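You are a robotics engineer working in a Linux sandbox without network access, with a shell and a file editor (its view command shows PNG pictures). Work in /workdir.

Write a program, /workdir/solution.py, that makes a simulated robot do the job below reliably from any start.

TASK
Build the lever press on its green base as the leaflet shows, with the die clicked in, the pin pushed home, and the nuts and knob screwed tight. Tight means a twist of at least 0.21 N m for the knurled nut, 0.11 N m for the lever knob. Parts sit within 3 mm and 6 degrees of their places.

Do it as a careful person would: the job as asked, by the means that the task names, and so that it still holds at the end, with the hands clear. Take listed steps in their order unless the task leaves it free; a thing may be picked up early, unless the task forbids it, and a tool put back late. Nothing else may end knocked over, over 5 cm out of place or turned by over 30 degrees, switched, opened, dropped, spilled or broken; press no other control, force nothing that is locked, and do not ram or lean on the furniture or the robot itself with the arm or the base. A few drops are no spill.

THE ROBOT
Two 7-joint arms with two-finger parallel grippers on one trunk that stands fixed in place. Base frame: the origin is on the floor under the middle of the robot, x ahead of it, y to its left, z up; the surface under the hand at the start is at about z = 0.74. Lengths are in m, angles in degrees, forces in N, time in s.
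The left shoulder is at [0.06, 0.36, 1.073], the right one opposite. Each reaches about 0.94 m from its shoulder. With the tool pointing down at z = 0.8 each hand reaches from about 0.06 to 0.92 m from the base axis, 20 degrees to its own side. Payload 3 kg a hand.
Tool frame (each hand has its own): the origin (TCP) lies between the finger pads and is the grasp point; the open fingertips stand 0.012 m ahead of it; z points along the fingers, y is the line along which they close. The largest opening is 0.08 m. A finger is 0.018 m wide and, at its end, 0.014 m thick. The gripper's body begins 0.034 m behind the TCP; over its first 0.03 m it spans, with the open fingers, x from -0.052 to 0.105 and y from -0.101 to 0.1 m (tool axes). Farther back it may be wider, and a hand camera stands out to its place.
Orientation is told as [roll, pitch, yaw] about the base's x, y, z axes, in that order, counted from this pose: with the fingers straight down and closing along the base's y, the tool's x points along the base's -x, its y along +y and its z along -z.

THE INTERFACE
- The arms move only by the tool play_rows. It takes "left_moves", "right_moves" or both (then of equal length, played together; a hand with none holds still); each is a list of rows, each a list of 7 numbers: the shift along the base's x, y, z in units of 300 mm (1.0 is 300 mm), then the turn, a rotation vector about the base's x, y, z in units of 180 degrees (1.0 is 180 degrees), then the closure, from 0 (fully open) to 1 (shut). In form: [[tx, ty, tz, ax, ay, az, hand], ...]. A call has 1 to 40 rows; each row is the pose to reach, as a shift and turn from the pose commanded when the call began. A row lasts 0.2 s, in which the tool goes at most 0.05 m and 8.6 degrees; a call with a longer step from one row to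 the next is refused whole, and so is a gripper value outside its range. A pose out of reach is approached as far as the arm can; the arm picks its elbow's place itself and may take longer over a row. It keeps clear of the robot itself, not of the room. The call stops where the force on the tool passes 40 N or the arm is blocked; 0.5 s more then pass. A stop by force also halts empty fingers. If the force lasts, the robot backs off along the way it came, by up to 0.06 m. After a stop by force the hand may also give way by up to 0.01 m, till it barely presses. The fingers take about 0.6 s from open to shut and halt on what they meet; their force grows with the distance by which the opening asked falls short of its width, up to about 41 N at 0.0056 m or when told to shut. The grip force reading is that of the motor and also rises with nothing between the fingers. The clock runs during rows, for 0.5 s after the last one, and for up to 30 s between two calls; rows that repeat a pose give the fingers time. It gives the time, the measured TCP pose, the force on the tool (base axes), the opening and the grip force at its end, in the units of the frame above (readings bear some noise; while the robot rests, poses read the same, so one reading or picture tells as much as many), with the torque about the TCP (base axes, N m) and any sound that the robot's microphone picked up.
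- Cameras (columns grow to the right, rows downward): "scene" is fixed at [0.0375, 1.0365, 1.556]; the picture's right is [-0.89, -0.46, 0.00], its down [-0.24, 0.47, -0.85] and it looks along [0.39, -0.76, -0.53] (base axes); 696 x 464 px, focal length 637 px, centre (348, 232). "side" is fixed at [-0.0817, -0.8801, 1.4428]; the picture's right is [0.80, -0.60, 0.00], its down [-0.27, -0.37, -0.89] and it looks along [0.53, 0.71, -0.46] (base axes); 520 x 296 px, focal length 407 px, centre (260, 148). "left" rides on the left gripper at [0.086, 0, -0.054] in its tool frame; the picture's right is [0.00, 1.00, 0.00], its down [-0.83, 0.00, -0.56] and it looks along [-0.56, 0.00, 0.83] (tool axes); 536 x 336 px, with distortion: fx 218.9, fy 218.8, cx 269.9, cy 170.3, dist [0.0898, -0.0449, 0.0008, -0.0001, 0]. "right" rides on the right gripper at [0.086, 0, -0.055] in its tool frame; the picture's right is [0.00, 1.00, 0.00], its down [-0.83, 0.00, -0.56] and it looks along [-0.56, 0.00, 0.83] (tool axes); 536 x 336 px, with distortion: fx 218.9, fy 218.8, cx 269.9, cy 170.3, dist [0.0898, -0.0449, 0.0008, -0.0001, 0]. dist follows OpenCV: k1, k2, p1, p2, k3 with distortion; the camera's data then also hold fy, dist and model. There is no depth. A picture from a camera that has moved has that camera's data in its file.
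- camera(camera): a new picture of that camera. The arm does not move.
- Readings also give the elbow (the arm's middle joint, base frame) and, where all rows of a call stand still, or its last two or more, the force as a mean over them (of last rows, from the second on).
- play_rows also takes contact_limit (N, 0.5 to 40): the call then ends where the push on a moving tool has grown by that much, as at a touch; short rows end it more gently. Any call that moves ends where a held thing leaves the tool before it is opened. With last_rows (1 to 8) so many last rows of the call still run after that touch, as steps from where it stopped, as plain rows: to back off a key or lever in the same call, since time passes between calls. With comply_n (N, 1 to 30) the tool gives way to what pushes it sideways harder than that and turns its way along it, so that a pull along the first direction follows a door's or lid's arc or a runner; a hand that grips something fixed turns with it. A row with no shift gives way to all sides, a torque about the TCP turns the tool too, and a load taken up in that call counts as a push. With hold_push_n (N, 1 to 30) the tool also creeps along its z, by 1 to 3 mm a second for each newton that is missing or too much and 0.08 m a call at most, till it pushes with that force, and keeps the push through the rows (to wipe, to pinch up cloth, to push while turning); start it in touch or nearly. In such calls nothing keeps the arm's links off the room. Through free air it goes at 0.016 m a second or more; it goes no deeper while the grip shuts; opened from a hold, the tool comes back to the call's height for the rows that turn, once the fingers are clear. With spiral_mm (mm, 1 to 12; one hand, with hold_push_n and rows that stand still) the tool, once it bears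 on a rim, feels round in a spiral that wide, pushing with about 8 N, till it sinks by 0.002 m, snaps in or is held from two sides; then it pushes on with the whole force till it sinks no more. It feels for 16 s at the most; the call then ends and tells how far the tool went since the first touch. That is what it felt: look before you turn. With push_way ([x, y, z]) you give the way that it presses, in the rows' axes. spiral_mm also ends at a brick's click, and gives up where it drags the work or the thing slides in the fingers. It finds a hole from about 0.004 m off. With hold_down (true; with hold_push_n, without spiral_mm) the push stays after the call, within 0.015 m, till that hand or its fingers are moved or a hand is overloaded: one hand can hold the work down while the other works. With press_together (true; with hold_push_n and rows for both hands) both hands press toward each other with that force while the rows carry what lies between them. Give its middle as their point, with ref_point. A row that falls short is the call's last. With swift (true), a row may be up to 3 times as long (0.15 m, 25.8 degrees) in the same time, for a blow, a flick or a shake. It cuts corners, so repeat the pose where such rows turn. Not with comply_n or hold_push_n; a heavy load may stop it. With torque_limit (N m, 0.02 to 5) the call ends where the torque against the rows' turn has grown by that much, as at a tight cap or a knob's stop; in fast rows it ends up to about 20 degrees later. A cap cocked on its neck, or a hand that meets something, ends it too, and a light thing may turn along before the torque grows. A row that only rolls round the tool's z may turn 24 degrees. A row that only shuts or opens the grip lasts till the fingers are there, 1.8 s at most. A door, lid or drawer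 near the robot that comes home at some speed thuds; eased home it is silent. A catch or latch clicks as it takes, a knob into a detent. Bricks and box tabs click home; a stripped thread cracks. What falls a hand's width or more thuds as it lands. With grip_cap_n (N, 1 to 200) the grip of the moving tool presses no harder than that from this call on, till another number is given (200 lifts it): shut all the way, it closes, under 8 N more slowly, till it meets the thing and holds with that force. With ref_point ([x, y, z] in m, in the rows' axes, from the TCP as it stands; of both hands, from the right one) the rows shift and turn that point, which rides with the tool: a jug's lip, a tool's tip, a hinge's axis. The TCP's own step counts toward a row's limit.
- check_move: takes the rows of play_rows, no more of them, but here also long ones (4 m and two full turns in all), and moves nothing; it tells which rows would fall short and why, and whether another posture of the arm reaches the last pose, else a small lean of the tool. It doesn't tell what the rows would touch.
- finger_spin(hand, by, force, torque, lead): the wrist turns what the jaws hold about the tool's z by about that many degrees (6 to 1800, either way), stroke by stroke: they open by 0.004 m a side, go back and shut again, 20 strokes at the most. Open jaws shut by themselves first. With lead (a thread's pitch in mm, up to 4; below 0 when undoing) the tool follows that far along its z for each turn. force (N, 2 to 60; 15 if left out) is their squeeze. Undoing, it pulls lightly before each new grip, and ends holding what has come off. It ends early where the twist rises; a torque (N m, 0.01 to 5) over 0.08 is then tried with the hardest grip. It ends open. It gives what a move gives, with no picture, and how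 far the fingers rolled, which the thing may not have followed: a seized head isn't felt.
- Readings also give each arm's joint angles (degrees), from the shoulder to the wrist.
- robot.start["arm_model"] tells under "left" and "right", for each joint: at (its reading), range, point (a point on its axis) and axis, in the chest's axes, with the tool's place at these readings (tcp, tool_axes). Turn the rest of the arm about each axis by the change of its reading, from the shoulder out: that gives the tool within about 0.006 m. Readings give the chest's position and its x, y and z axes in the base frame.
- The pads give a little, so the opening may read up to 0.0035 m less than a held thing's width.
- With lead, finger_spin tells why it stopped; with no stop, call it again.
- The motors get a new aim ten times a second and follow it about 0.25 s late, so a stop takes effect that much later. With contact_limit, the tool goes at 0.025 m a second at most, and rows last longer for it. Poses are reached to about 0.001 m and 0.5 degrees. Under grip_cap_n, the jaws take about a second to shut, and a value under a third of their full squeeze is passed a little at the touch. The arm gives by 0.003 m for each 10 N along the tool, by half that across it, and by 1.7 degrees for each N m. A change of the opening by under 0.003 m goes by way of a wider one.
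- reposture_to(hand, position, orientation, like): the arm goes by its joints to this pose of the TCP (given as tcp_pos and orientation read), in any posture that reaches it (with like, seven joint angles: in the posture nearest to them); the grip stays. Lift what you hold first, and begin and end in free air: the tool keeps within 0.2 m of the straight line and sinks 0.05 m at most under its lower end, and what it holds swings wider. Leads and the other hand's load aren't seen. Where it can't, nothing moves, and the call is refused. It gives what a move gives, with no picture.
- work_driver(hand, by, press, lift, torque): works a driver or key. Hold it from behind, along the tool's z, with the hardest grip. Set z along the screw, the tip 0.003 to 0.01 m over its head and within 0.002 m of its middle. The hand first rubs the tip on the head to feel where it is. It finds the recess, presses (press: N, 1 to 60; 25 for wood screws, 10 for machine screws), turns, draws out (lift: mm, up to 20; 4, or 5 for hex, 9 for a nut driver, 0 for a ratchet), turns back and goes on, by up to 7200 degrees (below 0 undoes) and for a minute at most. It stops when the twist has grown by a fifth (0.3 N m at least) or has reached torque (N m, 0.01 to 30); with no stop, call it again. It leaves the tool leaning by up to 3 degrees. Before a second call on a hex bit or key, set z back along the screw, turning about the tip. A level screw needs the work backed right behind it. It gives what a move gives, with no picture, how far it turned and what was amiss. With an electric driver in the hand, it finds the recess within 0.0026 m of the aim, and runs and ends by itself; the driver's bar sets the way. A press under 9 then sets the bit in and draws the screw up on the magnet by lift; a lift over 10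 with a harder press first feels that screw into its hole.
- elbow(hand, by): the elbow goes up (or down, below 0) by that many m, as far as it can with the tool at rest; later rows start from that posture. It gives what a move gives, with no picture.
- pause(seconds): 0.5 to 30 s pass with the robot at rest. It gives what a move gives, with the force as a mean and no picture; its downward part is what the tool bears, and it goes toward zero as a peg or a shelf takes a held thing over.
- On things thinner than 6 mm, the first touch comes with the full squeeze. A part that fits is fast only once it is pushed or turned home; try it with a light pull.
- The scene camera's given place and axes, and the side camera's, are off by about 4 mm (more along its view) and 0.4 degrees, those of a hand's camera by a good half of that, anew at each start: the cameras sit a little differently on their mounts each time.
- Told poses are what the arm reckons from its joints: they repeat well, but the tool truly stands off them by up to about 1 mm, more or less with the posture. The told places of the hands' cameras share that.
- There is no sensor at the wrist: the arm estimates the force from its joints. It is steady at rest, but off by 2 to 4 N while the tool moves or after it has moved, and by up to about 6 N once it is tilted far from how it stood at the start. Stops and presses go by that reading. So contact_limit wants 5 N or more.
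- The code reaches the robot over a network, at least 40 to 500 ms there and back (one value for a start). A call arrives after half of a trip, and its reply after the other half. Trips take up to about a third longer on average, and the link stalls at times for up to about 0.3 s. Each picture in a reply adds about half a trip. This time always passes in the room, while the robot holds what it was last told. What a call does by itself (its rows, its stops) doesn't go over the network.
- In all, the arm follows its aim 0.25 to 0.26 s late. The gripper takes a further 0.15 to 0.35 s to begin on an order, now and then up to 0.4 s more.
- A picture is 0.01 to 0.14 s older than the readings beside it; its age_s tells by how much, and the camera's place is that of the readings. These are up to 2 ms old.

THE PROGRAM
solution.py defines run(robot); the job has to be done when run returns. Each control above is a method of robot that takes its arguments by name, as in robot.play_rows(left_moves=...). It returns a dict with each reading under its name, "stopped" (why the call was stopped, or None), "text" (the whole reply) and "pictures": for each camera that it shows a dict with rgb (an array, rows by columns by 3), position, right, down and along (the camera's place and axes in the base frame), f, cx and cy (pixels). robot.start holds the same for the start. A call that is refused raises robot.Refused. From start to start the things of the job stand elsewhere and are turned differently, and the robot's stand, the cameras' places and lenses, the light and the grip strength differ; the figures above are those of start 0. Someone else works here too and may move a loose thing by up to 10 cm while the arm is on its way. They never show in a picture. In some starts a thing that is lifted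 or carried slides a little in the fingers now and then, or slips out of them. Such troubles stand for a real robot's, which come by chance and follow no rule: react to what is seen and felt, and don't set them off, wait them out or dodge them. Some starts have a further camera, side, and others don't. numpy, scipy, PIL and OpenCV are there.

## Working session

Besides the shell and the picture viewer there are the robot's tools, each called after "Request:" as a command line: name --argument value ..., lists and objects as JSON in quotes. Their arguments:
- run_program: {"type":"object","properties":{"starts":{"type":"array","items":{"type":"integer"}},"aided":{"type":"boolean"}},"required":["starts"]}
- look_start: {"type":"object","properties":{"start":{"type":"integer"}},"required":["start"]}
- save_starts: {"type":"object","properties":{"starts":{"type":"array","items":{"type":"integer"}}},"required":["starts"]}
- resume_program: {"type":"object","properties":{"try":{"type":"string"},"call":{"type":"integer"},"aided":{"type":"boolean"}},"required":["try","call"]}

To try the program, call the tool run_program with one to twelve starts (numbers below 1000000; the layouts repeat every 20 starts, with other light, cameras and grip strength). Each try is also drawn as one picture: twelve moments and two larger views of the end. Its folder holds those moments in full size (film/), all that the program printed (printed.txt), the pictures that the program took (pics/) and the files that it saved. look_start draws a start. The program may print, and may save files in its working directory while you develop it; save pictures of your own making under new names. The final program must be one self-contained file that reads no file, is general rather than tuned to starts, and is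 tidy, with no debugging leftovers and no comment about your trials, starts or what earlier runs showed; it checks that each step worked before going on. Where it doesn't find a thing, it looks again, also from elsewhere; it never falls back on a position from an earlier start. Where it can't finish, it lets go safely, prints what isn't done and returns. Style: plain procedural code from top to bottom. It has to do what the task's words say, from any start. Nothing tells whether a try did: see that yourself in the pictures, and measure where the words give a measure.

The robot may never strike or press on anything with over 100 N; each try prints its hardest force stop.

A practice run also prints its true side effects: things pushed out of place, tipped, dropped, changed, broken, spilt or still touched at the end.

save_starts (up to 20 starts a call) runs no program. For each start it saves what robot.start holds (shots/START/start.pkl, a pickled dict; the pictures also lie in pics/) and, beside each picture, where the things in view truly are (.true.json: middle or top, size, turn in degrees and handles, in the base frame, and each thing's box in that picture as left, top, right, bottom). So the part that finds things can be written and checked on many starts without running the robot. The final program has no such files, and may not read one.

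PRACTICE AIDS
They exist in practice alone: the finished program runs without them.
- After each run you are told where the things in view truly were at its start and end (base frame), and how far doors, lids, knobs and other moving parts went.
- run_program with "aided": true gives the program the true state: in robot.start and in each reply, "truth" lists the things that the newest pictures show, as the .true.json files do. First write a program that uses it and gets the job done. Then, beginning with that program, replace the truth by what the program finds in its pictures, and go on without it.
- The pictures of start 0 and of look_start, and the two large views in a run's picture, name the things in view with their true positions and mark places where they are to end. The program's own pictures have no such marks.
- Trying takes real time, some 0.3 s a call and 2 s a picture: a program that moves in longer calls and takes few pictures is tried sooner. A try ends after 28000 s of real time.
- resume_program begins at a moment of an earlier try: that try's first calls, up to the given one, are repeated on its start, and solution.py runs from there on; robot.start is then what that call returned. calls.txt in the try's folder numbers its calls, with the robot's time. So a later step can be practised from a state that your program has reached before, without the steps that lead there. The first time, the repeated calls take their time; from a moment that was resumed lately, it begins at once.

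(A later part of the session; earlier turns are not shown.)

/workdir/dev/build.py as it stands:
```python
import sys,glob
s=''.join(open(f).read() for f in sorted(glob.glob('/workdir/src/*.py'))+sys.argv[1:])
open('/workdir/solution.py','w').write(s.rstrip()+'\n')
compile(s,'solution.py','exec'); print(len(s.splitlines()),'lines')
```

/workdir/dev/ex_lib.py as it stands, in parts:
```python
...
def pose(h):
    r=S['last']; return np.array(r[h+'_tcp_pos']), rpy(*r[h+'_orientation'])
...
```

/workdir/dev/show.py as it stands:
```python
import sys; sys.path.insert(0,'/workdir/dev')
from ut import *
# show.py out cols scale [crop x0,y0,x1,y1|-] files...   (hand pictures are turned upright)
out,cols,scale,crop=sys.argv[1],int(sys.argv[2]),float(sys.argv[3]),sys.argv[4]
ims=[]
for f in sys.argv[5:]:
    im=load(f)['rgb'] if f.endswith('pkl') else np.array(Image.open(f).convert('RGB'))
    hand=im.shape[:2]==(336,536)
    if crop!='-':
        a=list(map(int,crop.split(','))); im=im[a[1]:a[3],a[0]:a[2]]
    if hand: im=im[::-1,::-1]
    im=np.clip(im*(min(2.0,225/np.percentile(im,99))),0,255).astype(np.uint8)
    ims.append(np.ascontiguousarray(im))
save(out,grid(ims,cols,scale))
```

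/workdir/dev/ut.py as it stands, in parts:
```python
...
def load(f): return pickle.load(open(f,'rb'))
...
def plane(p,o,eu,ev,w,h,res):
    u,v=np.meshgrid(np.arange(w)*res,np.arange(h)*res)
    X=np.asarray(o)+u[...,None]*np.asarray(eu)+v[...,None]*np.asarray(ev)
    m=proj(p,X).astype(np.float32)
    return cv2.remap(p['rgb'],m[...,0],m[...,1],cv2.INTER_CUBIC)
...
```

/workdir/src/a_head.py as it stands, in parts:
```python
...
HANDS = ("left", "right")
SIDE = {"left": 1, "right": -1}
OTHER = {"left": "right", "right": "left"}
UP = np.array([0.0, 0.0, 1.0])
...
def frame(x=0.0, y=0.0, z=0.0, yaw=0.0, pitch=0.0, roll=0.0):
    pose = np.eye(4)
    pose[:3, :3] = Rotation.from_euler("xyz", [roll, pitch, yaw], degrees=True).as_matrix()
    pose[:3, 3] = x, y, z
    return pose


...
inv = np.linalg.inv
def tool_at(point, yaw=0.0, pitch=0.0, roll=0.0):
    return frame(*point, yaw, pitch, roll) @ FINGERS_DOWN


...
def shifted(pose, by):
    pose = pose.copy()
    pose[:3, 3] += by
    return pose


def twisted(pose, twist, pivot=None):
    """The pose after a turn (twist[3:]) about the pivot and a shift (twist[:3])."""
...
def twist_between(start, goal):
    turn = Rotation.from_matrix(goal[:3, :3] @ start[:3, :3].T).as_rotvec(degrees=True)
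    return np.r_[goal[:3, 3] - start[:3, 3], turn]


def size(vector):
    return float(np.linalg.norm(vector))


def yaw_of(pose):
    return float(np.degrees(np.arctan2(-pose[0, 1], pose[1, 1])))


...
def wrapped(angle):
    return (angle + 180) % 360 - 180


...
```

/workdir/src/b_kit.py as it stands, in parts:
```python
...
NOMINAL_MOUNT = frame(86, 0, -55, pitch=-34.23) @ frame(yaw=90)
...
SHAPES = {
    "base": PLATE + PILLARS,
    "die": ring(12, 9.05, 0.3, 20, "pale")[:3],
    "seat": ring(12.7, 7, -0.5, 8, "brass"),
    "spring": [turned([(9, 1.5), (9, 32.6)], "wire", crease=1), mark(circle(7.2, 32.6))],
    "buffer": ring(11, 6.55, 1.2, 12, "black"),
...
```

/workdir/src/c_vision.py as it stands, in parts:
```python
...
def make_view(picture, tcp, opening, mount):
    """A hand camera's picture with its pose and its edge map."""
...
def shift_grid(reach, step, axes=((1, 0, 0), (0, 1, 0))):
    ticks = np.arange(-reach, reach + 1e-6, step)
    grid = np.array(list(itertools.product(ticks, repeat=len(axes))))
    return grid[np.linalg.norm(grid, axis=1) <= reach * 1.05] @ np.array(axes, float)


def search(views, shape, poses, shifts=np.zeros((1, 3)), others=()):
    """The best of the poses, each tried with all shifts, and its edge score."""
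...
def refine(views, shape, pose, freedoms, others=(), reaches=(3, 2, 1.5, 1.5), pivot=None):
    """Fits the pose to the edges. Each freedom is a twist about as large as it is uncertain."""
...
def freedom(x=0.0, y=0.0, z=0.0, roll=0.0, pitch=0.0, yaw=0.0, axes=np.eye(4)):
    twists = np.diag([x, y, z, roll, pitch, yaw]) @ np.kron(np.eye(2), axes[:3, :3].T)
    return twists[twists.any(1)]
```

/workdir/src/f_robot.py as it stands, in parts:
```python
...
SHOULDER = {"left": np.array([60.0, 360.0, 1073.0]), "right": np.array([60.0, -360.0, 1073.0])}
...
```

View /workdir/v/a.png

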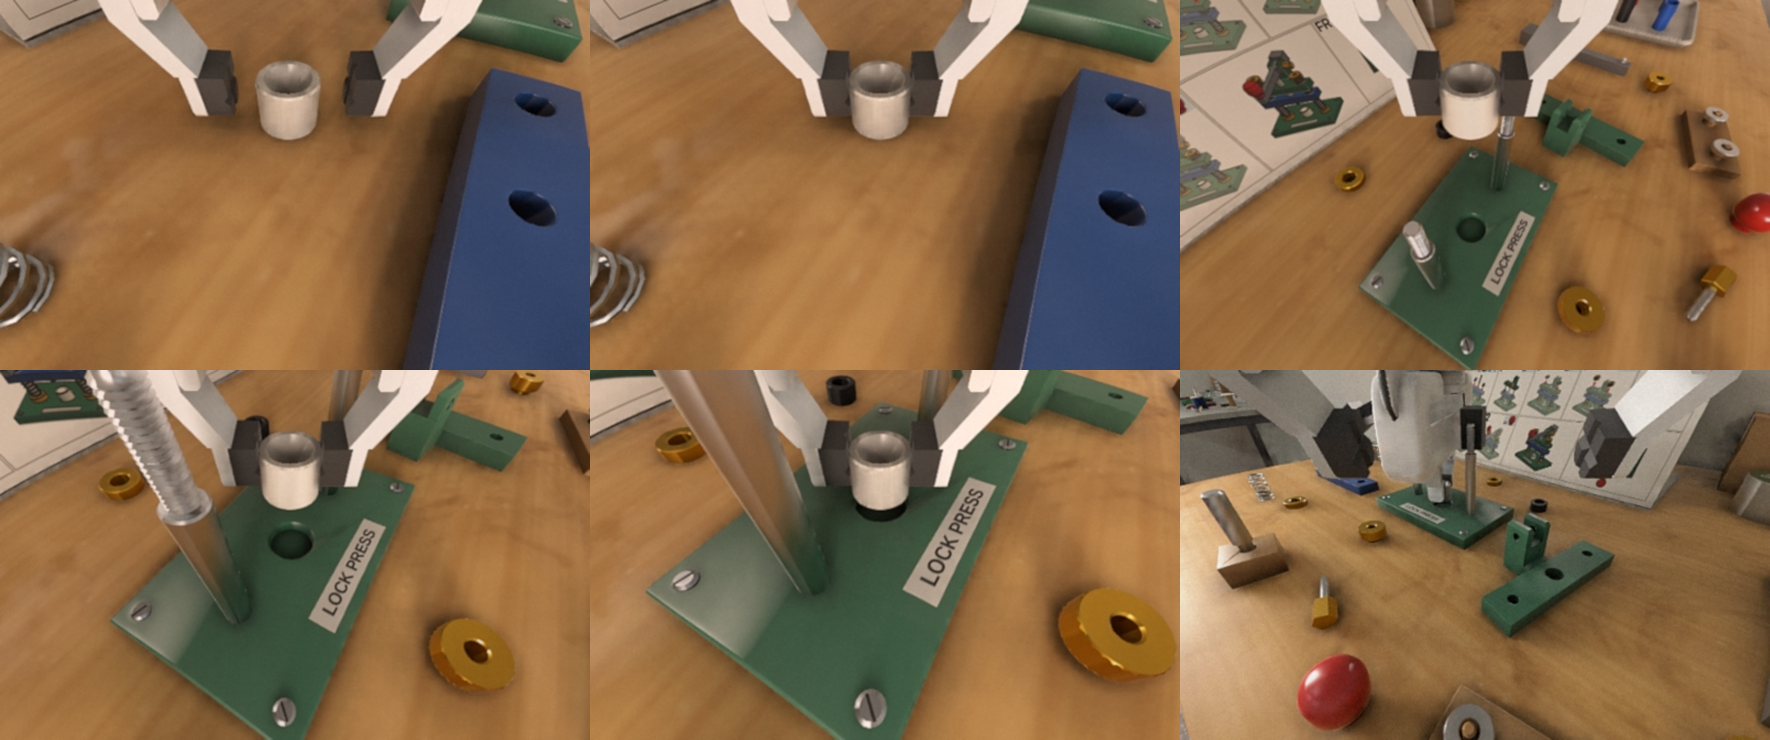

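```bash
cd /workdir && cat > /tmp/r.py <<'EOF'
exec(open('/workdir/dev/off.py').read())
from ut import plane
BB={}
for s in range(20):
    st=load(f'shots/{s}/start.pkl')
    im=plane(st['pictures']['scene'],[0.2,-0.5,0.752],[0,1,0],[1,0,0],500,400,0.002).astype(float)
    g=cv2.morphologyEx(((im[...,1]>im[...,0]*1.08)&(im[...,1]>im[...,2])).astype(np.uint8),cv2.MORPH_OPEN,np.ones((3,3)))
    n,l,sta,c=cv2.connectedComponentsWithStats(g)
    k=[k for k in range(1,n) if 2000<sta[k,4]<5500]
    if not k: print(s,'no base',sta[:,4]); continue
    k=k[0]
    B=np.array([200+c[k,1]*2,-500+c[k,0]*2]); B=np.round((B-[495,40])/50)*50+[495,40]; BB[s]=B
    import json
    T={}
    for f in glob.glob(f'shots/{s}/pics/*.true.json'):
        for t in json.load(open(f))['things']: T[tuple(t['centre'])]=t
    d=lambda p,h:size(np.array(p[:2])-SHOULDER[h][:2])
    out=[]
    for t in T.values():
        k=t['name'].split()[-1]; p=np.array(t['centre'])*1000
        tg={'die':[(0,0)],'bar':[(0,0)],'punch':[(0,0)],'lever':[(0,0)],'bridge':[(34,0)],'pin':[(34+30,-26),(34+30,-62)]}.get(k,[(0,48),(0,-48)])
        w=min(max([d(p,h)]+[d(B+q,h) for q in tg]+[1050-d(p,h)]) for h in HANDS)
        if w>770: out.append(f'{k}({p[0]:.0f},{p[1]:.0f}):{w:.0f}')
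    print(s,B,len(T),*out)
pickle.dump(BB,open('dev/bases.pkl','wb'))
EOF
python /tmp/r.py; python dev/show.py v/a.png 3 1.1 - runs/005_start0/part_washer_right1.pkl runs/005_start2/part_washer* runs/005_start{0,2,3}/part_punch*
```

```text
0 [645.  90.] 16
1 [595.  40.] 16
2 [495.  90.] 16
3 [645.  90.] 16
4 [695.  90.] 16 seat(811,92):797 buffer(831,423):774 bridge(783,-25):806 lever(691,-177):778 pin(599,-44):774 nut(705,-70):775
5 [645. -10.] 16
6 [645.  90.] 16
7 [495. -60.] 16
8 [645. 140.] 16 nut(467,-302):777 nut(724,-70):791
9 [695. -10.] 16 pin(557,9):770
10 [495.  90.] 16
11 [695. 140.] 16 bridge(761,-107):835
12 [695.  90.] 16 spring(814,135):787 bar(858,383):798 bridge(786,-45):806 lever(630,-190):778 pin(588,13):774
13 [595. 140.] 16
14 [495. -10.] 16
15 [645. -10.] 16
16 [595. 140.] 16
17 [495.  40.] 16
18 [645.  90.] 16 nut(785,7):806
19 [695.  90.] 16 bridge(731,-97):806 lever(804,-197):778 pin(549,181):774 die(842,331):783 nut(787,33):797
```

View /workdir/v/a.png

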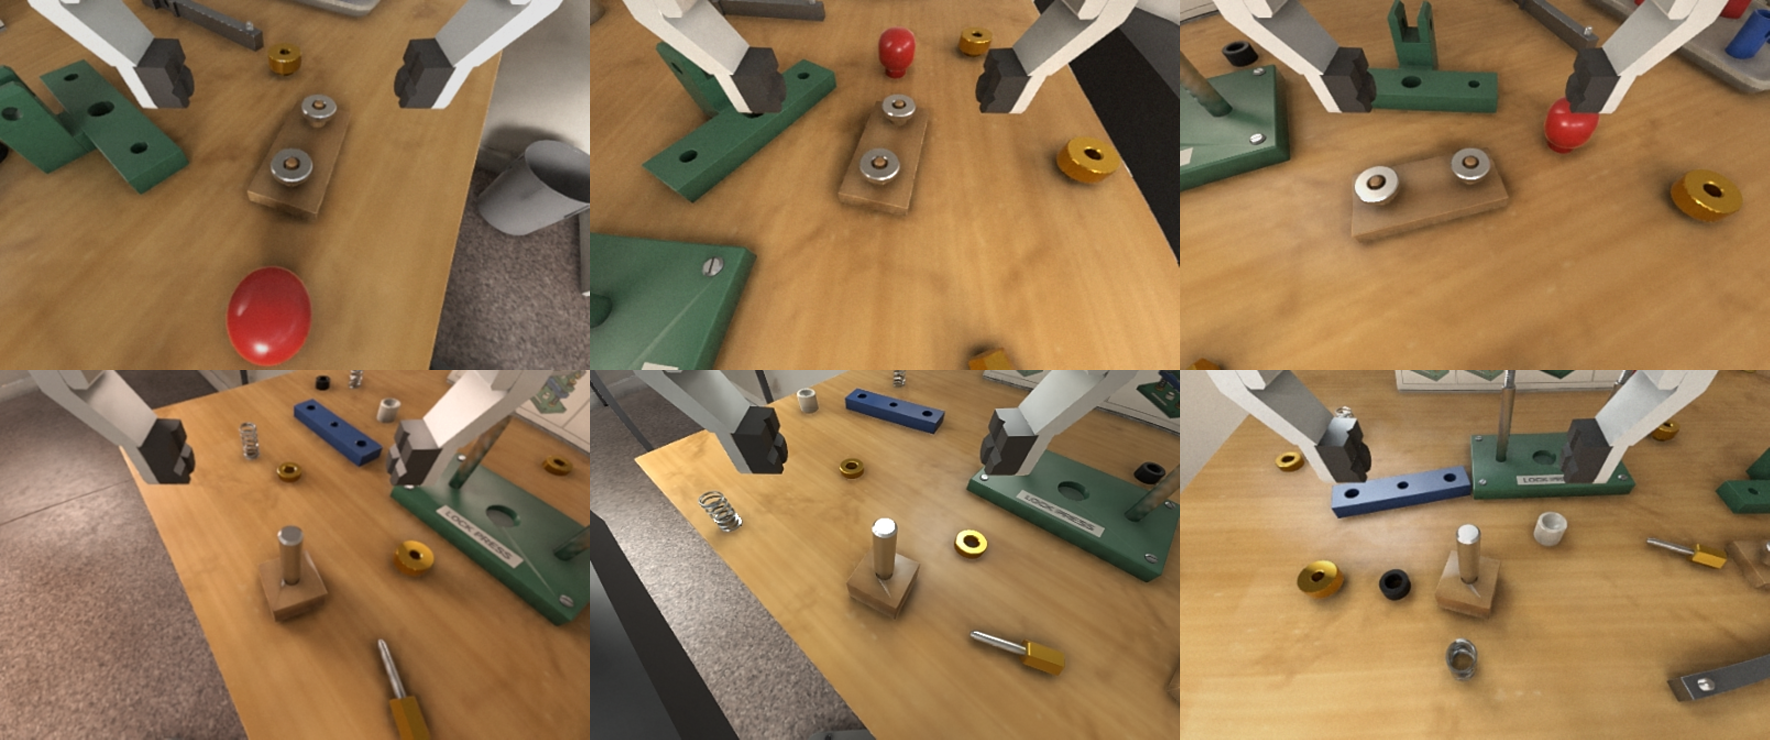

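```bash
cd /workdir && cat > src/f_robot.py <<'EOF'
# ---------------------------------------------------------------- the robot

SHOULDER = {"left": np.array([60.0, 360.0]), "right": np.array([60.0, -360.0])}
ROW_UNITS = np.repeat([300.0, 180.0], 3)
WIDE = 80.0
CARRY_HEIGHT = 205.0
state = {}


class Unfinished(Exception):
    """A step that did not work."""


def call(control, **arguments):
    reply = getattr(state["robot"], control)(**arguments)
    state["readings"].update(reply)
    return reply


def tool(hand):
    roll, pitch, yaw = state["readings"][hand + "_orientation"]
    return tool_at(np.array(state["readings"][hand + "_tcp_pos"]) * 1000, yaw, pitch, roll)


def opening(hand):
    return state["readings"][hand + "_grip_width"] * 1000


def force(hand):
    return np.array(state["readings"][hand + "_ft_force"], float)


def wrist_turn(hand, pose):
    """How far the last joint stands from the middle of its range at this pose."""
    x, y = pose[:2, 3] - SHOULDER[hand]
    return wrapped(yaw_of(pose) - np.degrees(np.arctan2(y, x)) + 45 * SIDE[hand])


def spun(pose, angle):
    return twisted(pose, np.array([0, 0, 0, 0, 0, angle]))


def way(hand, stations, step=45.0, turn=8.0):
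    """Poses on straight lines through the stations, with the wrist turning inside its range."""
    poses = []
    for start, goal in zip(stations, stations[1:]):
        heading = [yaw_of(pose) - wrist_turn(hand, pose) for pose in (start, goal)]
        spin = wrapped(heading[1] - heading[0]) + wrist_turn(hand, goal) - wrist_turn(hand, start)
        rest = twist_between(start, spun(goal, -spin))
        count = int(max(size(rest[:3]) / step, (abs(spin) + size(rest[3:])) / turn)) + 1
        poses += [spun(twisted(start, rest * k / count), spin * k / count) for k in range(1, count + 1)]
    return poses


def rows_of(hand, poses):
    closure = float(np.clip(1 - state["jaws"][hand] / WIDE, 0, 1))
    return [[*map(float, twist_between(state["aim"][hand], pose) / ROW_UNITS), closure] for pose in poses]


def play(hand, poses, **options):
    reply = call("play_rows", **{hand + "_moves": rows_of(hand, poses)}, **options)
    gave_way = reply["stopped"] or "hold_push_n" in options or "comply_n" in options
    state["aim"][hand] = tool(hand) if gave_way else poses[-1]
    return reply


def move(hand, *goals, step=45.0, **options):
    poses = way(hand, [state["aim"][hand], *goals], step)
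    for first in range(0, len(poses), 20):
        reply = play(hand, poses[first:first + 20] + poses[-1:] * (first + 20 >= len(poses)), **options)
        if reply["stopped"]:
            break
    return reply


def move_freely(hand, *goals, **options):
    """A move through free air, after which the readings tell what pose is commanded."""
    for _ in range(3):
        reply = move(hand, *goals, **options)
        if reply["stopped"]:
            raise Unfinished(f"the {hand} hand was stopped: {reply['stopped']}")
        miss = twist_between(goals[-1], tool(hand))
        if size(miss[:3]) < 1.5 and size(miss[3:]) < 0.8:
            state["aim"][hand] = twisted(goals[-1], 0.35 * miss)
            return
        state["aim"][hand], goals = tool(hand), goals[-1:]
    raise Unfinished(f"the {hand} hand fell short of its goal")


def raised(pose, height=CARRY_HEIGHT):
    return shifted(pose, UP * max(0.0, state["bench"] + height - pose[2, 3]))


def park(hand):
    rest = tool_at((400, 480 * SIDE[hand], state["bench"] + 310), -20 * SIDE[hand])
    if size(twist_between(rest, tool(hand))) > 10:
        move_freely(hand, raised(state["aim"][hand]), rest)


def travel(hand, goal):
    park(OTHER[hand])
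    move_freely(hand, raised(state["aim"][hand]), raised(goal), goal)


def reachable(hand, *stations):
    poses = way(hand, [state["aim"][hand], *stations], 1000, 60)
    try:
        return "short" not in state["robot"].check_move(**{hand + "_moves": rows_of(hand, poses)})["text"]
    except state["robot"].Refused:
        return False


def jaws(hand, width, **options):
    state["jaws"][hand] = width
    return play(hand, [state["aim"][hand]] * 2, **options)


def look(hand):
    picture = call("camera", camera=hand)["pictures"][hand]
    return make_view(picture, tool(hand)[:3, 3], opening(hand), state["mount"][hand])


def begin(robot):
    state.update(robot=robot, readings=dict(robot.start), bench=740.0, things=[], base={},
                 jaws=dict.fromkeys(HANDS, WIDE), mount=dict.fromkeys(HANDS, NOMINAL_MOUNT))
    state["aim"] = {hand: tool(hand) for hand in HANDS}


def facing(point, distance, yaw=0.0, pitch=0.0):
    """The tool pose from which the camera sees the point in the clear part of its picture."""
    return tool_at(point, yaw, pitch) @ frame(0.45 * distance - 86, 0, 55 - 0.893 * distance)


EOF
cat > dev/pl.py <<'EOF'
import pickle
np.set_printoptions(precision=2,suppress=True,linewidth=170)
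def snap(cam,name):
    r=call('camera',camera=cam); p=r['pictures'][cam]
    if cam in HANDS: p['tcp']=(tool(cam)[:3,3]/1000,tool(cam)[:3,:3]); p['hand']=cam; p['mount']=state['mount'][cam]
    p['truth']=r.get('truth'); p['read']={k:v for k,v in state['readings'].items() if k not in('pictures','truth','text')}
    pickle.dump(p,open(name+'.pkl','wb'))
    if cam in HANDS: return make_view(p, tool(cam)[:3, 3], opening(cam), state["mount"][cam])
def short(r): return [l for l in r['text'].split('\n') if not l.startswith(('left_','right_','chest','t:','left joints','right joints'))]
_call=call; NC=[0]
def call(c,**a):
    NC[0]+=1; return _call(c,**a)
def say(tag,h,r,ref=None):
    T=tool(h); print(f'#{NC[0]}',tag,'t',r.get('t'),(T[:3,3]-B[:3,3]) if ref is None else twist_between(ref,T),'F',force(h),'M',state['readings'][h+'_moment'],'w',round(opening(h),1),*short(r))
def tr(k):
    return [(np.array(t['centre'])*1000-B[:3,3],t['yaw'],t['tilt']) for t in state['readings'].get('truth',[]) if t['name'].endswith(k)]
B=frame(645,90,740)
GR={"die":((0,0,21),0,24),"seat":((0,0,13),0,25.4),"spring":((0,0,28),0,18),"buffer":((0,0,13.5),0,22),"washer":((0,0,8),0,21.7),"nut":((0,0,17),0,27),
"punch":((0,0,58),0,14),"knob":((0,0,24),0,30),"bar":((0,0,16),90,32),"bridge":((34,0,42),0,28),"lever":((12,0,13.5),0,12),"pin":((0,-2,13),90,16)}
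def take(h,k,P,yaw=0):
    p,y,w=GR[k]; G=tool_at(p,y+yaw); state['jaws'][h]=w+16
    top=max(q['corners'][:,2].max() for q in SHAPES[k] if 'corners' in q)
    rnd=k not in('bar','bridge','lever','pin')
    travel(h,shifted(P@G,UP*(top-p[2]+100))); V=[snap(h,f'{NC[0]}_{k}_a')]
    move_freely(h,shifted(P@G,UP*(top-p[2]+25))); V.append(snap(h,f'{NC[0]}_{k}_b'))
    P1,s=search(V,SHAPES[k],[P],shift_grid(4,0.5))
    P1,s=refine(V,SHAPES[k],P1,freedom(2,2,0.1,yaw=0 if rnd else 2))
    r=move(h,P1@G,contact_limit=8); say('down '+k,h,r,P1@G)
    r=jaws(h,0); say('shut',h,r,P1@G)
    v=snap(h,f'{NC[0]}_{k}_c')
    P2,s2=refine([v],SHAPES[k],P1,freedom(1,1,0,yaw=0 if rnd else 2))
    H1=inv(tool(h))@P1; H2=inv(tool(h))@P2
    print('  fit',twist_between(P,P1),round(s,2),'held',twist_between(inv(G),H1),twist_between(inv(G),H2),round(s2,2))
    r=move(h,shifted(P1@G,UP*30),step=10); say('lift',h,r)
    H=inv(G); H[[0,2],3]=H1[[0,2],3]
    return H
def hover(h,k,H,T):
    travel(h,T@inv(H)); v=snap(h,f'{NC[0]}_{k}_d')
    P,s=refine([v],SHAPES[k],tool(h)@H,freedom(1,1,1,pitch=2,yaw=1*(k in('bar','bridge','lever','pin')),axes=tool(h)),pivot=tool(h)[:3,3])
    b,sb=refine([v],SHAPES['base'],B,freedom(1,1,1,yaw=0.3),others=[(SHAPES[k],P)])
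    print('  hover held change',twist_between(H,inv(tool(h))@P),round(s,2),'base',twist_between(B,b),round(sb,2),'F',force(h),'w',opening(h),tr(k))
def things(robot):
    out={}
    for t in TRUTH:
        k=t['name'].split()[-1]; c=np.array(t['centre'])*1000; z=t['foot_top_z'][0]*1000
        P=frame(c[0],c[1],z,(t['yaw']+90)*(k in('bar','bridge','lever','pin')))@frame(x=-15*(k=='bridge'),y=-16.5*(k=='pin'))
        out.setdefault(k,[]).append(P)
    return out
EOF
python - <<'EOF'
import pickle,numpy as np,json
C=pickle.load(open('/workdir/dev/cal.pkl','rb')); F=pickle.load(open('/workdir/dev/partfits.pkl','rb'))
s='MOUNT0={'+','.join(f'"{h}":np.array({C["runs/005_start0",h][0].tolist()})' for h in('left','right'))+'}\n'
s+='TRUTH='+repr(json.load(open('/workdir/shots/0/pics/000_scene.true.json'))['things'])+'\n'
s+='FIT0={'+','.join(f'"{k}":np.array({[x[1] for x in F[k] if "start0/" in x[0]][0].tolist()})' for k in('knob','bridge','lever','pin','bar'))+'}\n'
open('/workdir/dev/s0.py','w').write(s)
for k in('knob','bridge','lever','pin','bar'):
    P=[x[1] for x in F[k] if "start0/" in x[0]][0]; print(k,P[:3,3].round(1),np.degrees(np.arctan2(P[1,0],P[0,0])).round(1))
EOF
cat > dev/p3.py <<'EOF'
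def run(robot):
    begin(robot); state['mount']=MOUNT0; T=things(robot)
    h='left'
    state['jaws'][h]=30
    g=tool_at((560,190,757),-40); travel(h,g)
    for z in range(755,746,-1):
        r=move(h,tool_at((560,190,z),-40)); say(f'bench {z}',h,r)
        if force(h)[2]>10: break
    H=take(h,'die',T['die'][0],-60)
    at=lambda x,y,z,yaw=0: B@frame(x,y,z,yaw)
    hover(h,'die',H,at(0,0,18))
    r=move(h,at(0,0,2)@inv(H),step=1,contact_limit=6); say('die down',h,r)
    for n in (10,20,30):
        r=play(h,[state['aim'][h]]*8,hold_push_n=n); say(f'push {n}',h,r)
    r=jaws(h,34); say('open',h,r); snap(h,'die_in'); print(tr('die'))
    for k,i,y,zr in (('seat',1,48,66),('seat',0,-48,66),('spring',0,48,50),('spring',1,-48,50)):
        H=take(h,k,T[k][i],-75 if (k,i)==('seat',0) and False else 0 if (k,i)==('seat',0) else -20)
        hover(h,k,H,at(0,y,112))
        r=move(h,at(0,y,zr)@inv(H),step=2,contact_limit=6); say(k+' down',h,r,at(0,y,zr)@inv(H))
        r=jaws(h,GR[k][2]+8); say('open',h,r); snap(h,f'{k}{i}_in'); print(tr(k))
    H=take(h,'bar',FIT0['bar'],180*(np.cos(np.radians(yaw_of(FIT0['bar'])))>0))
    yw=0 if np.cos(np.radians(yaw_of(FIT0['bar'])))>0 else 180
    hover(h,'bar',H,at(0,0,112,yw))
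    r=move(h,at(0,0,58,yw)@inv(H),step=2,contact_limit=6); say('bar down',h,r,at(0,0,58,yw)@inv(H))
    r=jaws(h,42); say('open',h,r); snap(h,f'bar_in'); print(tr('bar'))
    move(h,raised(state['aim'][h]))
EOF
python dev/build.py dev/pl.py dev/s0.py dev/p3.py
```

```text
knob [446.1 -38.5 740. ] 0.0
bridge [607.3 -81.8 740. ] 77.5
lever [ 661.  -228.9  740. ] -6.9
pin [467.3  29.8 740. ] -23.4
bar [617.2 287.8 740. ] 1.1
613 lines
```

Request:
run_program --starts '[0]' --aided true

```text
start 0: the program ran to its end; ended at 147 s after 97 calls; force stops 0; side effects: none; picture: runs/008_start0/film.png
truly, at the start (base frame, m): spring seat middle [0.776, 0.101, 0.744], turned -143.0 degrees; return spring middle [0.511, 0.308, 0.757], turned 117.0 degrees; rubber buffer middle [0.734, -0.003, 0.746], turned -145.0 degrees; thick washer middle [0.475, -0.102, 0.76], turned -79.0 degrees; spring seat middle [0.53, 0.254, 0.744], turned -9.0 degrees; return spring middle [0.725, 0.373, 0.757], turned 179.0 degrees; rubber buffer middle [0.681, 0.397, 0.746], turned -180.0 degrees; thick washer middle [0.484, -0.151, 0.76], turned -79.0 degrees; slide bar middle [0.617, 0.288, 0.747], turned -89.0 degrees; punch middle [0.455, 0.135, 0.78], turned -103.0 degrees; press bridge middle [0.61, -0.068, 0.765], turned -13.0 degrees; press lever middle [0.66, -0.229, 0.75], turned -97.0 degrees; pivot pin middle [0.474, 0.045, 0.747], turned -114.0 degrees; nest die middle [0.698, 0.278, 0.75], turned -127.0 degrees; knurled nut middle [0.542, -0.203, 0.748], turned 175.0 degrees; knurled nut middle [0.55, 0.102, 0.748], turned 131.0 degrees
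truly, at the end (base frame, m): spring seat middle [0.645, 0.042, 0.758], turned -141.0 degrees; return spring middle [0.645, 0.137, 0.779], turned 118.0 degrees; rubber buffer middle [0.734, -0.003, 0.746], turned -145.0 degrees; thick washer middle [0.475, -0.102, 0.76], turned -79.0 degrees; spring seat middle [0.645, 0.138, 0.758], turned -9.0 degrees; return spring middle [0.645, 0.041, 0.779], turned 178.0 degrees; rubber buffer middle [0.681, 0.397, 0.746], turned -180.0 degrees; thick washer middle [0.484, -0.151, 0.76], turned -79.0 degrees; slide bar middle [0.645, 0.089, 0.803], turned -90.0 degrees; punch middle [0.455, 0.135, 0.78], turned -103.0 degrees; press bridge middle [0.61, -0.068, 0.765], turned -13.0 degrees; press lever middle [0.66, -0.229, 0.75], turned -97.0 degrees; pivot pin middle [0.474, 0.045, 0.747], turned -114.0 degrees; nest die middle [0.645, 0.09, 0.758], turned -127.0 degrees; knurled nut middle [0.542, -0.203, 0.748], turned 175.0 degrees; knurled nut middle [0.55, 0.102, 0.748], turned 131.0 degrees
.09  0.03  0.2 ] F [ 0.8 -0.6  0.8] M [-0.05, 0.08, 0.14] w 17.4
  fit [0.52 0.01 0.01 0.   0.   0.  ] 0.64 held [ 0.46  0.21  0.19 -0.1   0.    0.2 ] [ 1.05  0.23  0.19 -0.1   0.    0.2 ] 0.73
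#62 lift t 89.4 [-133.3  217.8   57.9] F [ 1.9 -0.3 -1.4] M [-0.08, 0.3, 0.06] w 17.4
  hover held change [-0.77  0.18 -0.91  0.   -3.4   0.  ] 0.76 base [-0.26  0.11  0.89  0.    0.   -0.12] 0.82 F [ 1.3 -1.3  0.1] w 17.4 [(array([  0.,  47., 129.]), 118.0, 0), (array([ 80., 283.,  17.]), 179.0, 0)]
#66 spring down t 100.1 [ 0.16 -0.64  0.21  0.    0.   -0.2 ] F [ 0.9 -0.7  0.5] M [-0.02, 0.11, 0.1] w 17.4
#67 open t 101.5 [ 0.5 47.2 78.4] F [ 1.4 -1.   0.4] M [-0.02, 0.14, 0.11] w 26.4
[(array([ 0., 47., 39.]), 118.0, 0), (array([ 80., 283.,  17.]), 179.0, 0)]
#73 down spring t 108.0 [ 0.51 -0.34 -0.12 -0.    0.    0.2 ] F [ 1.4 -1.9  0.9] M [0.17, 0.22, 0.12] w 34.5
#74 shut t 109.2 [ 0.51 -0.34 -0.12 -0.    0.    0.2 ] F [ 1.  -1.8  0.9] M [0.16, 0.2, 0.09] w 18.0
  fit [0.39 0.44 0.02 0.   0.   0.  ] 0.66 held [ 0.59  0.15 -0.12  0.   -0.    0.2 ] [ 0.76 -0.04 -0.12  0.   -0.    0.2 ] 0.55
#76 lift t 110.9 [ 80.5 283.   58.1] F [ 0.6 -0.9 -0.9] M [0.04, 0.14, 0.04] w 18.0
  hover held change [-0.01 -0.23  0.72 -0.    1.38  0.  ] 0.48 base [-0.12  0.13  0.48  0.    0.   -0.06] 0.81 F [ 1.3 -1.4  0.8] w 18.0 [(array([ 0., 47., 39.]), 118.0, 0), (array([  0., -48., 130.]), 178.0, 0)]
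#80 spring down t 122.4 [ 0.34 -0.3   0.02 -0.13 -0.06 -0.1 ] F [ 1.3 -1.6  0.9] M [0.17, 0.15, -0.01] w 18.0
#81 open t 123.8 [  0.9 -48.5  77.9] F [ 1.6 -1.3  1.3] M [0.12, 0.22, 0.01] w 25.8
[(array([ 0., 47., 39.]), 118.0, 0), (array([  0., -49.,  39.]), 178.0, 0)]
#87 down bar t 130.9 [-0.33 -0.36 -0.16 -0.2  -0.1   0.14] F [ 0.7 -0.8  1.1] M [-0.04, 0.2, 0.19] w 48.0
#88 shut t 132.3 [-0.43 -0.36 -0.26 -0.2  -0.1   0.14] F [ 0.9 -0.2 -0.3] M [-0.02, 0.28, 0.15] w 31.8
  fit [-0.5   0.14  0.36  0.    0.    0.01] 0.95 held [ 0.41  0.41 -0.26  0.1   0.2   0.14] [ 0.6   0.03 -0.26  0.1   0.2   0.13] 0.93
#90 lift t 134.0 [-28.6 197.7  45.7] F [ 0.3  1.  -2.6] M [-0.24, 0.07, 0.04] w 31.8
  hover held change [ 0.34 -0.18 -0.45 -0.    0.16  0.27] 0.85 base [ 0.07  0.62 -0.19  0.    0.    0.06] 0.83 F [ 2.  -0.9 -1. ] w 31.8 [(array([  0.,  -1., 118.]), -90.0, 0)]
#94 bar down t 143.9 [ 0.2  -0.29 -0.04 -0.2   0.2  -0.1 ] F [ 1.7 -0.6 -0.5] M [-0.1, 0.29, 0.14] w 31.8
#95 open t 145.3 [ 0.  -0.8 73.8] F [ 1.2 -0.4  0.4] M [-0.13, 0.26, 0.11] w 41.7
[(array([ 0., -1., 63.]), -90.0, 0)]
```

```bash
cd /workdir && head -34 runs/008_start0/printed.txt | cut -c1-260
```

```text
#3 bench 755 t 7.7 [-85.1 100.3  15. ] F [ 0.5 -0.7  0.3] M [-0.02, 0.13, 0.17] w 30.3
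#4 bench 754 t 8.7 [-85.3 100.1  14.1] F [ 0.5 -1.2  0.2] M [0.05, 0.12, 0.09] w 30.3
#5 bench 753 t 9.7 [-85.1 100.   13.1] F [-0.1 -0.4  0.3] M [-0.02, 0.05, 0.17] w 30.3
#6 bench 752 t 10.7 [-85.   99.9  12.9] F [-0.1 -1.5  2. ] M [0.13, 0.06, 0.18] w 30.3
#7 bench 751 t 11.7 [-84.9  99.9  12.9] F [-1.5 -0.7  5.6] M [0.13, 0.07, 0.2] w 30.0
#8 bench 750 t 12.6 [-84.9  99.9  12.9] F [-2.6 -0.4  8.3] M [0.13, 0.08, 0.2] w 30.0
#9 bench 749 t 13.6 [-84.9  99.9  12.9] F [-3.4  0.  10.7] M [0.12, 0.1, 0.22] w 30.0
#14 down die t 19.8 [-0.45 -0.07 -0.16 -0.26 -0.15 -0.  ] F [ 1.2 -0.8  0.3] M [0.09, 0.15, 0.12] w 40.2
#15 shut t 21.2 [-0.45 -0.07 -0.16 -0.26 -0.15 -0.  ] F [ 1.1 -0.8  0.5] M [0.13, 0.18, 0.12] w 22.8
  fit [ 0.35 -0.33  0.06  0.    0.    0.  ] 0.81 held [-0.05  0.42 -0.16  0.    0.3  -0.  ] [-0.95  0.1  -0.16  0.    0.3  -0.  ] 0.76
#17 lift t 22.9 [ 52.7 188.1  51.3] F [ 1.5 -1.4 -0.3] M [0.07, 0.24, 0.02] w 22.8
  hover held change [ 0.98 -0.07 -1.2   0.    0.84 -0.  ] 0.84 base [ 0.01  0.28  0.77  0.    0.   -0.09] 0.88 F [ 1.6 -1.4  0.5] w 22.5 [(array([-1.,  0., 28.]), -127.0, 0)]
#20 die down t 29.6 [ 0.4  0.  28.9] F [ 2.2 -3.6 -0.2] M [0.26, 0.11, 0.17] w 22.5 heard: snap stopped in row 13 (left hand): the force on the tool changed by as much as was asked; the commanded pose now lies on the row's line, as far along as the tool got
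#21 push 10 t 31.8 [ 0.4  0.  28.9] F [-3.7 -0.6  9.4] M [0.29, 0.17, 0.17] w 22.5
#22 push 20 t 34.0 [ 0.4  0.  28.8] F [-8.6  2.3 19.5] M [0.2, 0.17, 0.13] w 22.5
#23 push 30 t 36.1 [ 0.4  0.  28.8] F [-12.9   4.9  29.6] M [0.19, 0.17, 0.09] w 22.5
#24 open t 38.4 [ 0.4  0.  28.8] F [ 0.1 -1.9  0.3] M [0.17, 0.06, 0.15] w 33.6
[(array([ 0.,  0., 18.]), -127.0, 0)]
#31 down seat t 45.9 [ 0.19 -0.13 -0.12 -0.13 -0.06 -0.1 ] F [0.6 0.2 1.7] M [-0.09, 0.08, 0.22] w 41.4
#32 shut t 47.3 [ 0.19 -0.13 -0.12 -0.13 -0.06 -0.1 ] F [0.5 0.2 1. ] M [-0.08, 0.1, 0.22] w 24.9
  fit [0.21 0.13 0.02 0.   0.   0.  ] 0.79 held [ 0.25  0.08 -0.12 -0.1   0.1  -0.1 ] [-0.35  0.07 -0.12 -0.1   0.1  -0.1 ] 0.76
#34 lift t 49.0 [-114.5  164.    43.2] F [ 1.7  0.1 -1.5] M [0.01, 0.15, 0.11] w 24.9
  hover held change [-0.16 -0.01 -0.29  0.    0.28 -0.  ] 0.62 base [-0.33  0.41  0.59  0.    0.   -0.15] 0.83 F [ 1.4 -1.2  0.4] w 24.9 [(array([131.,  11.,   4.]), -143.0, 0), (array([  0.,  48., 116.]), -9.0, 0)]
#38 seat down t 57.9 [ 0.27  0.08  0.42 -0.13 -0.06 -0.2 ] F [ 1.3 -0.7  0.6] M [0.05, 0.13, 0.11] w 24.9
#39 open t 59.3 [ 0.5 48.  79.3] F [ 1.1 -1.   0.7] M [0.05, 0.11, 0.13] w 33.9
[(array([131.,  11.,   4.]), -143.0, 0), (array([ 0., 48., 18.]), -9.0, 0)]
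#45 down seat t 65.2 [ 0.24  0.06  0.05  0.2  -0.   -0.2 ] F [ 0.3 -0.5  0.9] M [0.01, 0.08, 0.16] w 41.7
#46 shut t 67.3 [ 0.24 -0.14  0.05  0.2   0.    0.2 ] F [ 0.9 -0.8  0.6] M [0.09, 0.13, 0.18] w 24.0
  fit [1.06 0.74 0.05 0.   0.   0.  ] 0.79 held [ 0.24  0.1   0.05  0.2  -0.    0.2 ] [-0.2   0.07  0.05  0.2  -0.    0.2 ] 0.73
#48 lift t 69.0 [132.4  11.3  43.1] F [ 0.8 -0.8 -0.3] M [0.0, 0.13, 0.07] w 24.0
  hover held change [-0.16  0.01 -0.26  0.   -0.28 -0.  ] 0.8 base [-0.37  0.04  0.18  0.    0.   -0.13] 0.84 F [ 1.1 -1.  -0.3] w 24.0 [(array([ -1., -48., 116.]), -143.0, 0), (array([ 0., 48., 18.]), -9.0, 0)]
#52 seat down t 78.2 [ 0.76 -0.3  -0.15  0.    0.    0.2 ] F [ 4.4 -0.1  1.4] M [0.13, 0.15, 0.03] w 24.0
#53 open t 79.5 [  0.4 -48.4  79.4] F [ 1.4 -0.1  1. ] M [0.06, 0.2, 0.13] w 33.0
[(array([  0., -48.,  18.]), -141.0, 0), (array([ 0., 48., 18.]), -9.0, 0)]
```

```bash
cd /workdir
cat > dev/p3.py <<'EOF'
def run(robot):
    begin(robot); state['mount']=MOUNT0; T=things(robot); NC[0]=97
    at=lambda x,y,z,yaw=0: B@frame(x,y,z,yaw)
    for h,k,P,yaw,y,z0,zr in (('left','buffer',T['buffer'][1],0,48,112,71),('right','buffer',T['buffer'][0],30,-48,112,71),('left','punch',T['punch'][0],0,0,112,46.5),
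            ('right','bridge',FIT0['bridge'],0,0,118,83),('right','washer',T['washer'][0],60,48,112,102),('right','washer',T['washer'][1],60,-48,112,102)):
        H=take(h,k,P,yaw)
        hover(h,k,H,at(0,y,z0))
        r=move(h,at(0,y,zr)@inv(H),step=1.5,contact_limit=6); say(k+' down',h,r,at(0,y,zr)@inv(H))
        if tool(h)[2,3]-(at(0,y,zr)@inv(H))[2,3]>2:
            snap(h,f'{NC[0]}_{k}_stuck')
            r=play(h,[state['aim'][h]]*4,hold_push_n=8,spiral_mm=3); say('spiral',h,r,at(0,y,zr)@inv(H))
        r=jaws(h,GR[k][2]+8); say('open',h,r); snap(h,f'{NC[0]}_{k}_in'); print(tr(k))
        move(h,raised(state['aim'][h]))
EOF
python dev/build.py dev/pl.py dev/s0.py dev/p3.py
```

```text
600 lines
```

Request:
resume_program --try "008_start0" --call 97 --aided true

```text
start 0: the program ran to its end; ended at 291 s after 92 calls; force stops 0; side effects: none; picture: runs/009_start0/film.png
truly, at the start (base frame, m): spring seat middle [0.776, 0.101, 0.744], turned -143.0 degrees; return spring middle [0.511, 0.308, 0.757], turned 117.0 degrees; rubber buffer middle [0.734, -0.003, 0.746], turned -145.0 degrees; thick washer middle [0.475, -0.102, 0.76], turned -79.0 degrees; spring seat middle [0.53, 0.254, 0.744], turned -9.0 degrees; return spring middle [0.725, 0.373, 0.757], turned 179.0 degrees; rubber buffer middle [0.681, 0.397, 0.746], turned -180.0 degrees; thick washer middle [0.484, -0.151, 0.76], turned -79.0 degrees; slide bar middle [0.617, 0.288, 0.747], turned -89.0 degrees; punch middle [0.455, 0.135, 0.78], turned -103.0 degrees; press bridge middle [0.61, -0.068, 0.765], turned -13.0 degrees; press lever middle [0.66, -0.229, 0.75], turned -97.0 degrees; pivot pin middle [0.474, 0.045, 0.747], turned -114.0 degrees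; nest die middle [0.698, 0.278, 0.75], turned -127.0 degrees; knurled nut middle [0.542, -0.203, 0.748], turned 175.0 degrees; knurled nut middle [0.55, 0.102, 0.748], turned 131.0 degrees
truly, at the end (base frame, m): spring seat middle [0.645, 0.042, 0.758], turned -141.0 degrees; return spring middle [0.645, 0.137, 0.779], turned 118.0 degrees; rubber buffer middle [0.645, 0.042, 0.816], turned -146.0 degrees; thick washer middle [0.645, 0.138, 0.84], turned -82.0 degrees; spring seat middle [0.645, 0.138, 0.758], turned -9.0 degrees; return spring middle [0.645, 0.041, 0.779], turned 178.0 degrees; rubber buffer middle [0.645, 0.138, 0.816], turned -180.0 degrees; thick washer middle [0.645, 0.042, 0.84], turned -84.0 degrees; slide bar middle [0.645, 0.09, 0.803], turned -90.0 degrees; punch middle [0.645, 0.09, 0.82], turned -103.0 degrees; press bridge middle [0.662, 0.089, 0.847], turned -90.0 degrees; press lever middle [0.66, -0.229, 0.75], turned -97.0 degrees; pivot pin middle [0.474, 0.045, 0.747], turned -114.0 degrees; nest die middle [0.645, 0.09, 0.758], turned -127.0 degrees; knurled nut middle [0.542, -0.203, 0.748], turned 175.0 degrees; knurled nut middle [0.55, 0.102, 0.748], turned 131.0 degrees
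0.19] w 27.9
  fit [-0.06 -0.31  0.37  0.    0.   -0.02] 0.87 held [ 0.11  0.08 -0.27 -0.1  -0.   -0.25] [ 0.14 -0.15 -0.27 -0.1  -0.   -0.22] 0.87
#154 lift t 241.9 [ -30.5 -138.7   72.3] F [-1.   0.8 -1.8] M [-0.1, -0.3, 0.03] w 27.9
  hover held change [ 0.3  -0.16 -0.35  0.    0.43 -0.14] 0.81 base [-0.46  1.1   0.37  0.    0.    0.26] 0.68 F [-1.1  0.3 -2. ] w 27.900000000000002 [(array([ 16.,  -2., 142.]), -90.0, 0)]
#158 bridge down t 252.0 [-0.11  0.1   0.47  0.    0.   -0.1 ] F [-0.8  2.   2. ] M [-0.09, -0.11, 0.23] w 27.9
#159 open t 253.2 [ 34.1   0.1 125.3] F [-0.7  1.   2.7] M [-0.17, -0.1, 0.35] w 36.0
[(array([ 17.,  -1., 106.]), -90.0, 6)]
#166 down washer t 260.6 [ 0.32 -0.16 -0.43 -0.19 -0.12 -0.2 ] F [-0.3  2.9  1.7] M [-0.43, -0.1, 0.24] w 37.8
#167 shut t 262.0 [ 0.12  0.14 -0.33  0.14  0.04 -0.1 ] F [-0.2  1.3  2.6] M [-0.15, 0.03, 0.14] w 20.1
  fit [0.98 1.96 0.03 0.   0.   0.  ] 0.82 held [ 0.19  0.02 -0.33  0.1   0.1  -0.1 ] [-0.09 -0.25 -0.33  0.1   0.1  -0.1 ] 0.78
#169 lift t 263.7 [-168.9 -189.9   55.9] F [-2.1 -0.7 -1. ] M [0.0, -0.32, 0.03] w 20.1
  hover held change [-0.43 -0.01  0.03 -0.    0.22 -0.  ] 0.66 base [0.09 0.72 0.21 0.   0.   0.28] 0.49 F [-0.8  0.8  0.9] w 20.1 [(array([ -1.,  46., 114.]), -81.0, 2), (array([-161., -241.,   20.]), -79.0, 0)]
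#172 washer down t 269.4 [ 0.2   1.13  1.63  0.31 -0.06 -0.1 ] F [1.3 2.6 4.6] M [0.04, -0.14, 0.09] w 20.1
#173 open t 271.2 [  0.3  49.3 111.3] F [-0.5 -0.9  2.8] M [0.01, -0.12, 0.15] w 29.1
[(array([  1.,  48., 100.]), -82.0, 4), (array([-161., -241.,   20.]), -79.0, 0)]
#180 down washer t 279.3 [-0.17 -0.6   0.17  0.14  0.04 -0.1 ] F [1.  1.6 1.8] M [-0.24, -0.01, 0.21] w 37.2
#181 shut t 280.9 [-0.17 -0.5   0.07  0.14  0.04 -0.1 ] F [0.3 1.7 1.5] M [-0.27, -0.01, 0.22] w 20.1
  fit [1.17 1.5  0.03 0.   0.   0.  ] 0.8 held [-0.5   0.09  0.07  0.1   0.1  -0.1 ] [-0.73 -0.03  0.07  0.1   0.1  -0.1 ] 0.75
#183 lift t 282.6 [-159.9 -239.7   56. ] F [-0.8 -0.3  2. ] M [-0.02, -0.04, 0.29] w 20.1
  hover held change [-0.28  0.01  0.   -0.   -0.34 -0.  ] 0.72 base [0.01 0.63 0.56 0.   0.   0.21] 0.66 F [-1.3  0.5  0.7] w 20.1 [(array([  0.,  48., 100.]), -82.0, 5), (array([ -1., -50., 115.]), -84.0, 1)]
#186 washer down t 288.1 [ 0.15  0.93  1.23 -0.1  -0.17  0.  ] F [1.  4.1 2.9] M [-0.01, -0.31, 0.21] w 20.1
#187 open t 289.9 [  0.  -47.6 111.4] F [-0.8  0.   1.8] M [-0.13, -0.09, 0.29] w 29.1
[(array([  0.,  48., 100.]), -82.0, 5), (array([  0., -48., 100.]), -84.0, 5)]
```

```bash
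cd /workdir && grep -E "fit|hover|down t|spiral|^\[" runs/009_start0/printed.txt | head -12 | cut -c1-230; ls runs/009_start0/*pkl | xargs -n1 basename | tr '\n' ' '; python dev/show.py v/a.png 3 1.1 - runs/009_start0/*{punch_d,punch_in,bridge_d,bridge_in,washer_in}.pkl
```

```text
  fit [0.06 0.09 0.04 0.   0.   0.  ] 0.88 held [ 0.67  0.24  0.16 -0.2   0.1   0.1 ] [ 0.16  0.13  0.16 -0.2   0.1   0.1 ] 0.76
  hover held change [ 0.37  0.07  0.13 -0.    5.33  0.  ] 0.66 base [-0.63 -0.17  0.33  0.    0.   -0.06] 0.64 F [ 1.9 -0.6 -0.7] w 20.400000000000002 [(array([ 89., -93.,   6.]), -145.0, 0), (array([  0.,  48., 119.]), -180.0, 0)
#109 buffer down t 167.4 [ 0.53  0.1   0.44 -0.    0.1   0.1 ] F [ 0.7 -0.8  1.2] M [0.05, 0.11, 0.03] w 20.4
[(array([ 89., -93.,   6.]), -145.0, 0), (array([ 0., 48., 76.]), -180.0, 0)]
  fit [0.18 1.14 0.03 0.   0.   0.  ] 0.89 held [ 0.6   0.28  0.07  0.1  -0.2   0.1 ] [-0.26 -0.18  0.06  0.1  -0.2   0.1 ] 0.69
  hover held change [ 0.35 -0.14 -0.18  0.    4.71 -0.  ] 0.65 base [-0.16  0.74  0.59  0.    0.    0.23] 0.61 F [-0.1 -0.5 -0.1] w 20.400000000000002 [(array([  0., -49., 118.]), -146.0, 0), (array([ 0., 48., 76.]), -180.0, 0)]
#125 buffer down t 194.2 [ 0.38  0.4   0.03 -0.17 -0.1  -0.1 ] F [-2.2  1.   3. ] M [-0.13, -0.26, 0.25] w 20.4
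[(array([  0., -48.,  76.]), -146.0, 0), (array([ 0., 48., 76.]), -180.0, 0)]
  fit [0.32 0.16 0.03 0.   0.   0.  ] 0.58 held [-0.11 -0.04  0.07 -0.1   0.2   0.1 ] [-1.21  0.05  0.08 -0.1   0.2   0.1 ] 0.54
  hover held change [-0.21 -0.02 -0.52 -0.    0.11  0.  ] 0.74 base [-0.36  0.24  0.19  0.    0.   -0.01] 0.63 F [ 1.8 -0.4 -1. ] w 13.2 [(array([  0.,   0., 146.]), -103.0, 0)]
#142 punch down t 224.3 [ 0.31  0.2   0.13  0.1   0.1  -0.  ] F [2.2 0.  0.4] M [0.03, 0.3, 0.12] w 13.2
[(array([ 0.,  0., 80.]), -103.0, 0)]
100_buffer_b.pkl 103_buffer_c.pkl 106_buffer_d.pkl 110_buffer_in.pkl 114_buffer_a.pkl 116_buffer_b.pkl 119_buffer_c.pkl 122_buffer_d.pkl 126_buffer_in.pkl 130_punch_a.pkl 132_punch_b.pkl 135_punch_c.pkl 138_punch_d.pkl 143_punch_in.pkl 147_bridge_a.pkl 149_bridge_b.pkl 152_bridge_c.pkl 155_bridge_d.pkl 159_bridge_in.pkl 162_washer_a.pkl 164_washer_b.pkl 167_washer_c.pkl 170_washer_d.pkl 173_washer_in.pkl 176_washer_a.pkl 178_washer_b.pkl 181_washer_c.pkl 184_washer_d.pkl 187_washer_in.pkl 98_buffer_a.pkl 
```

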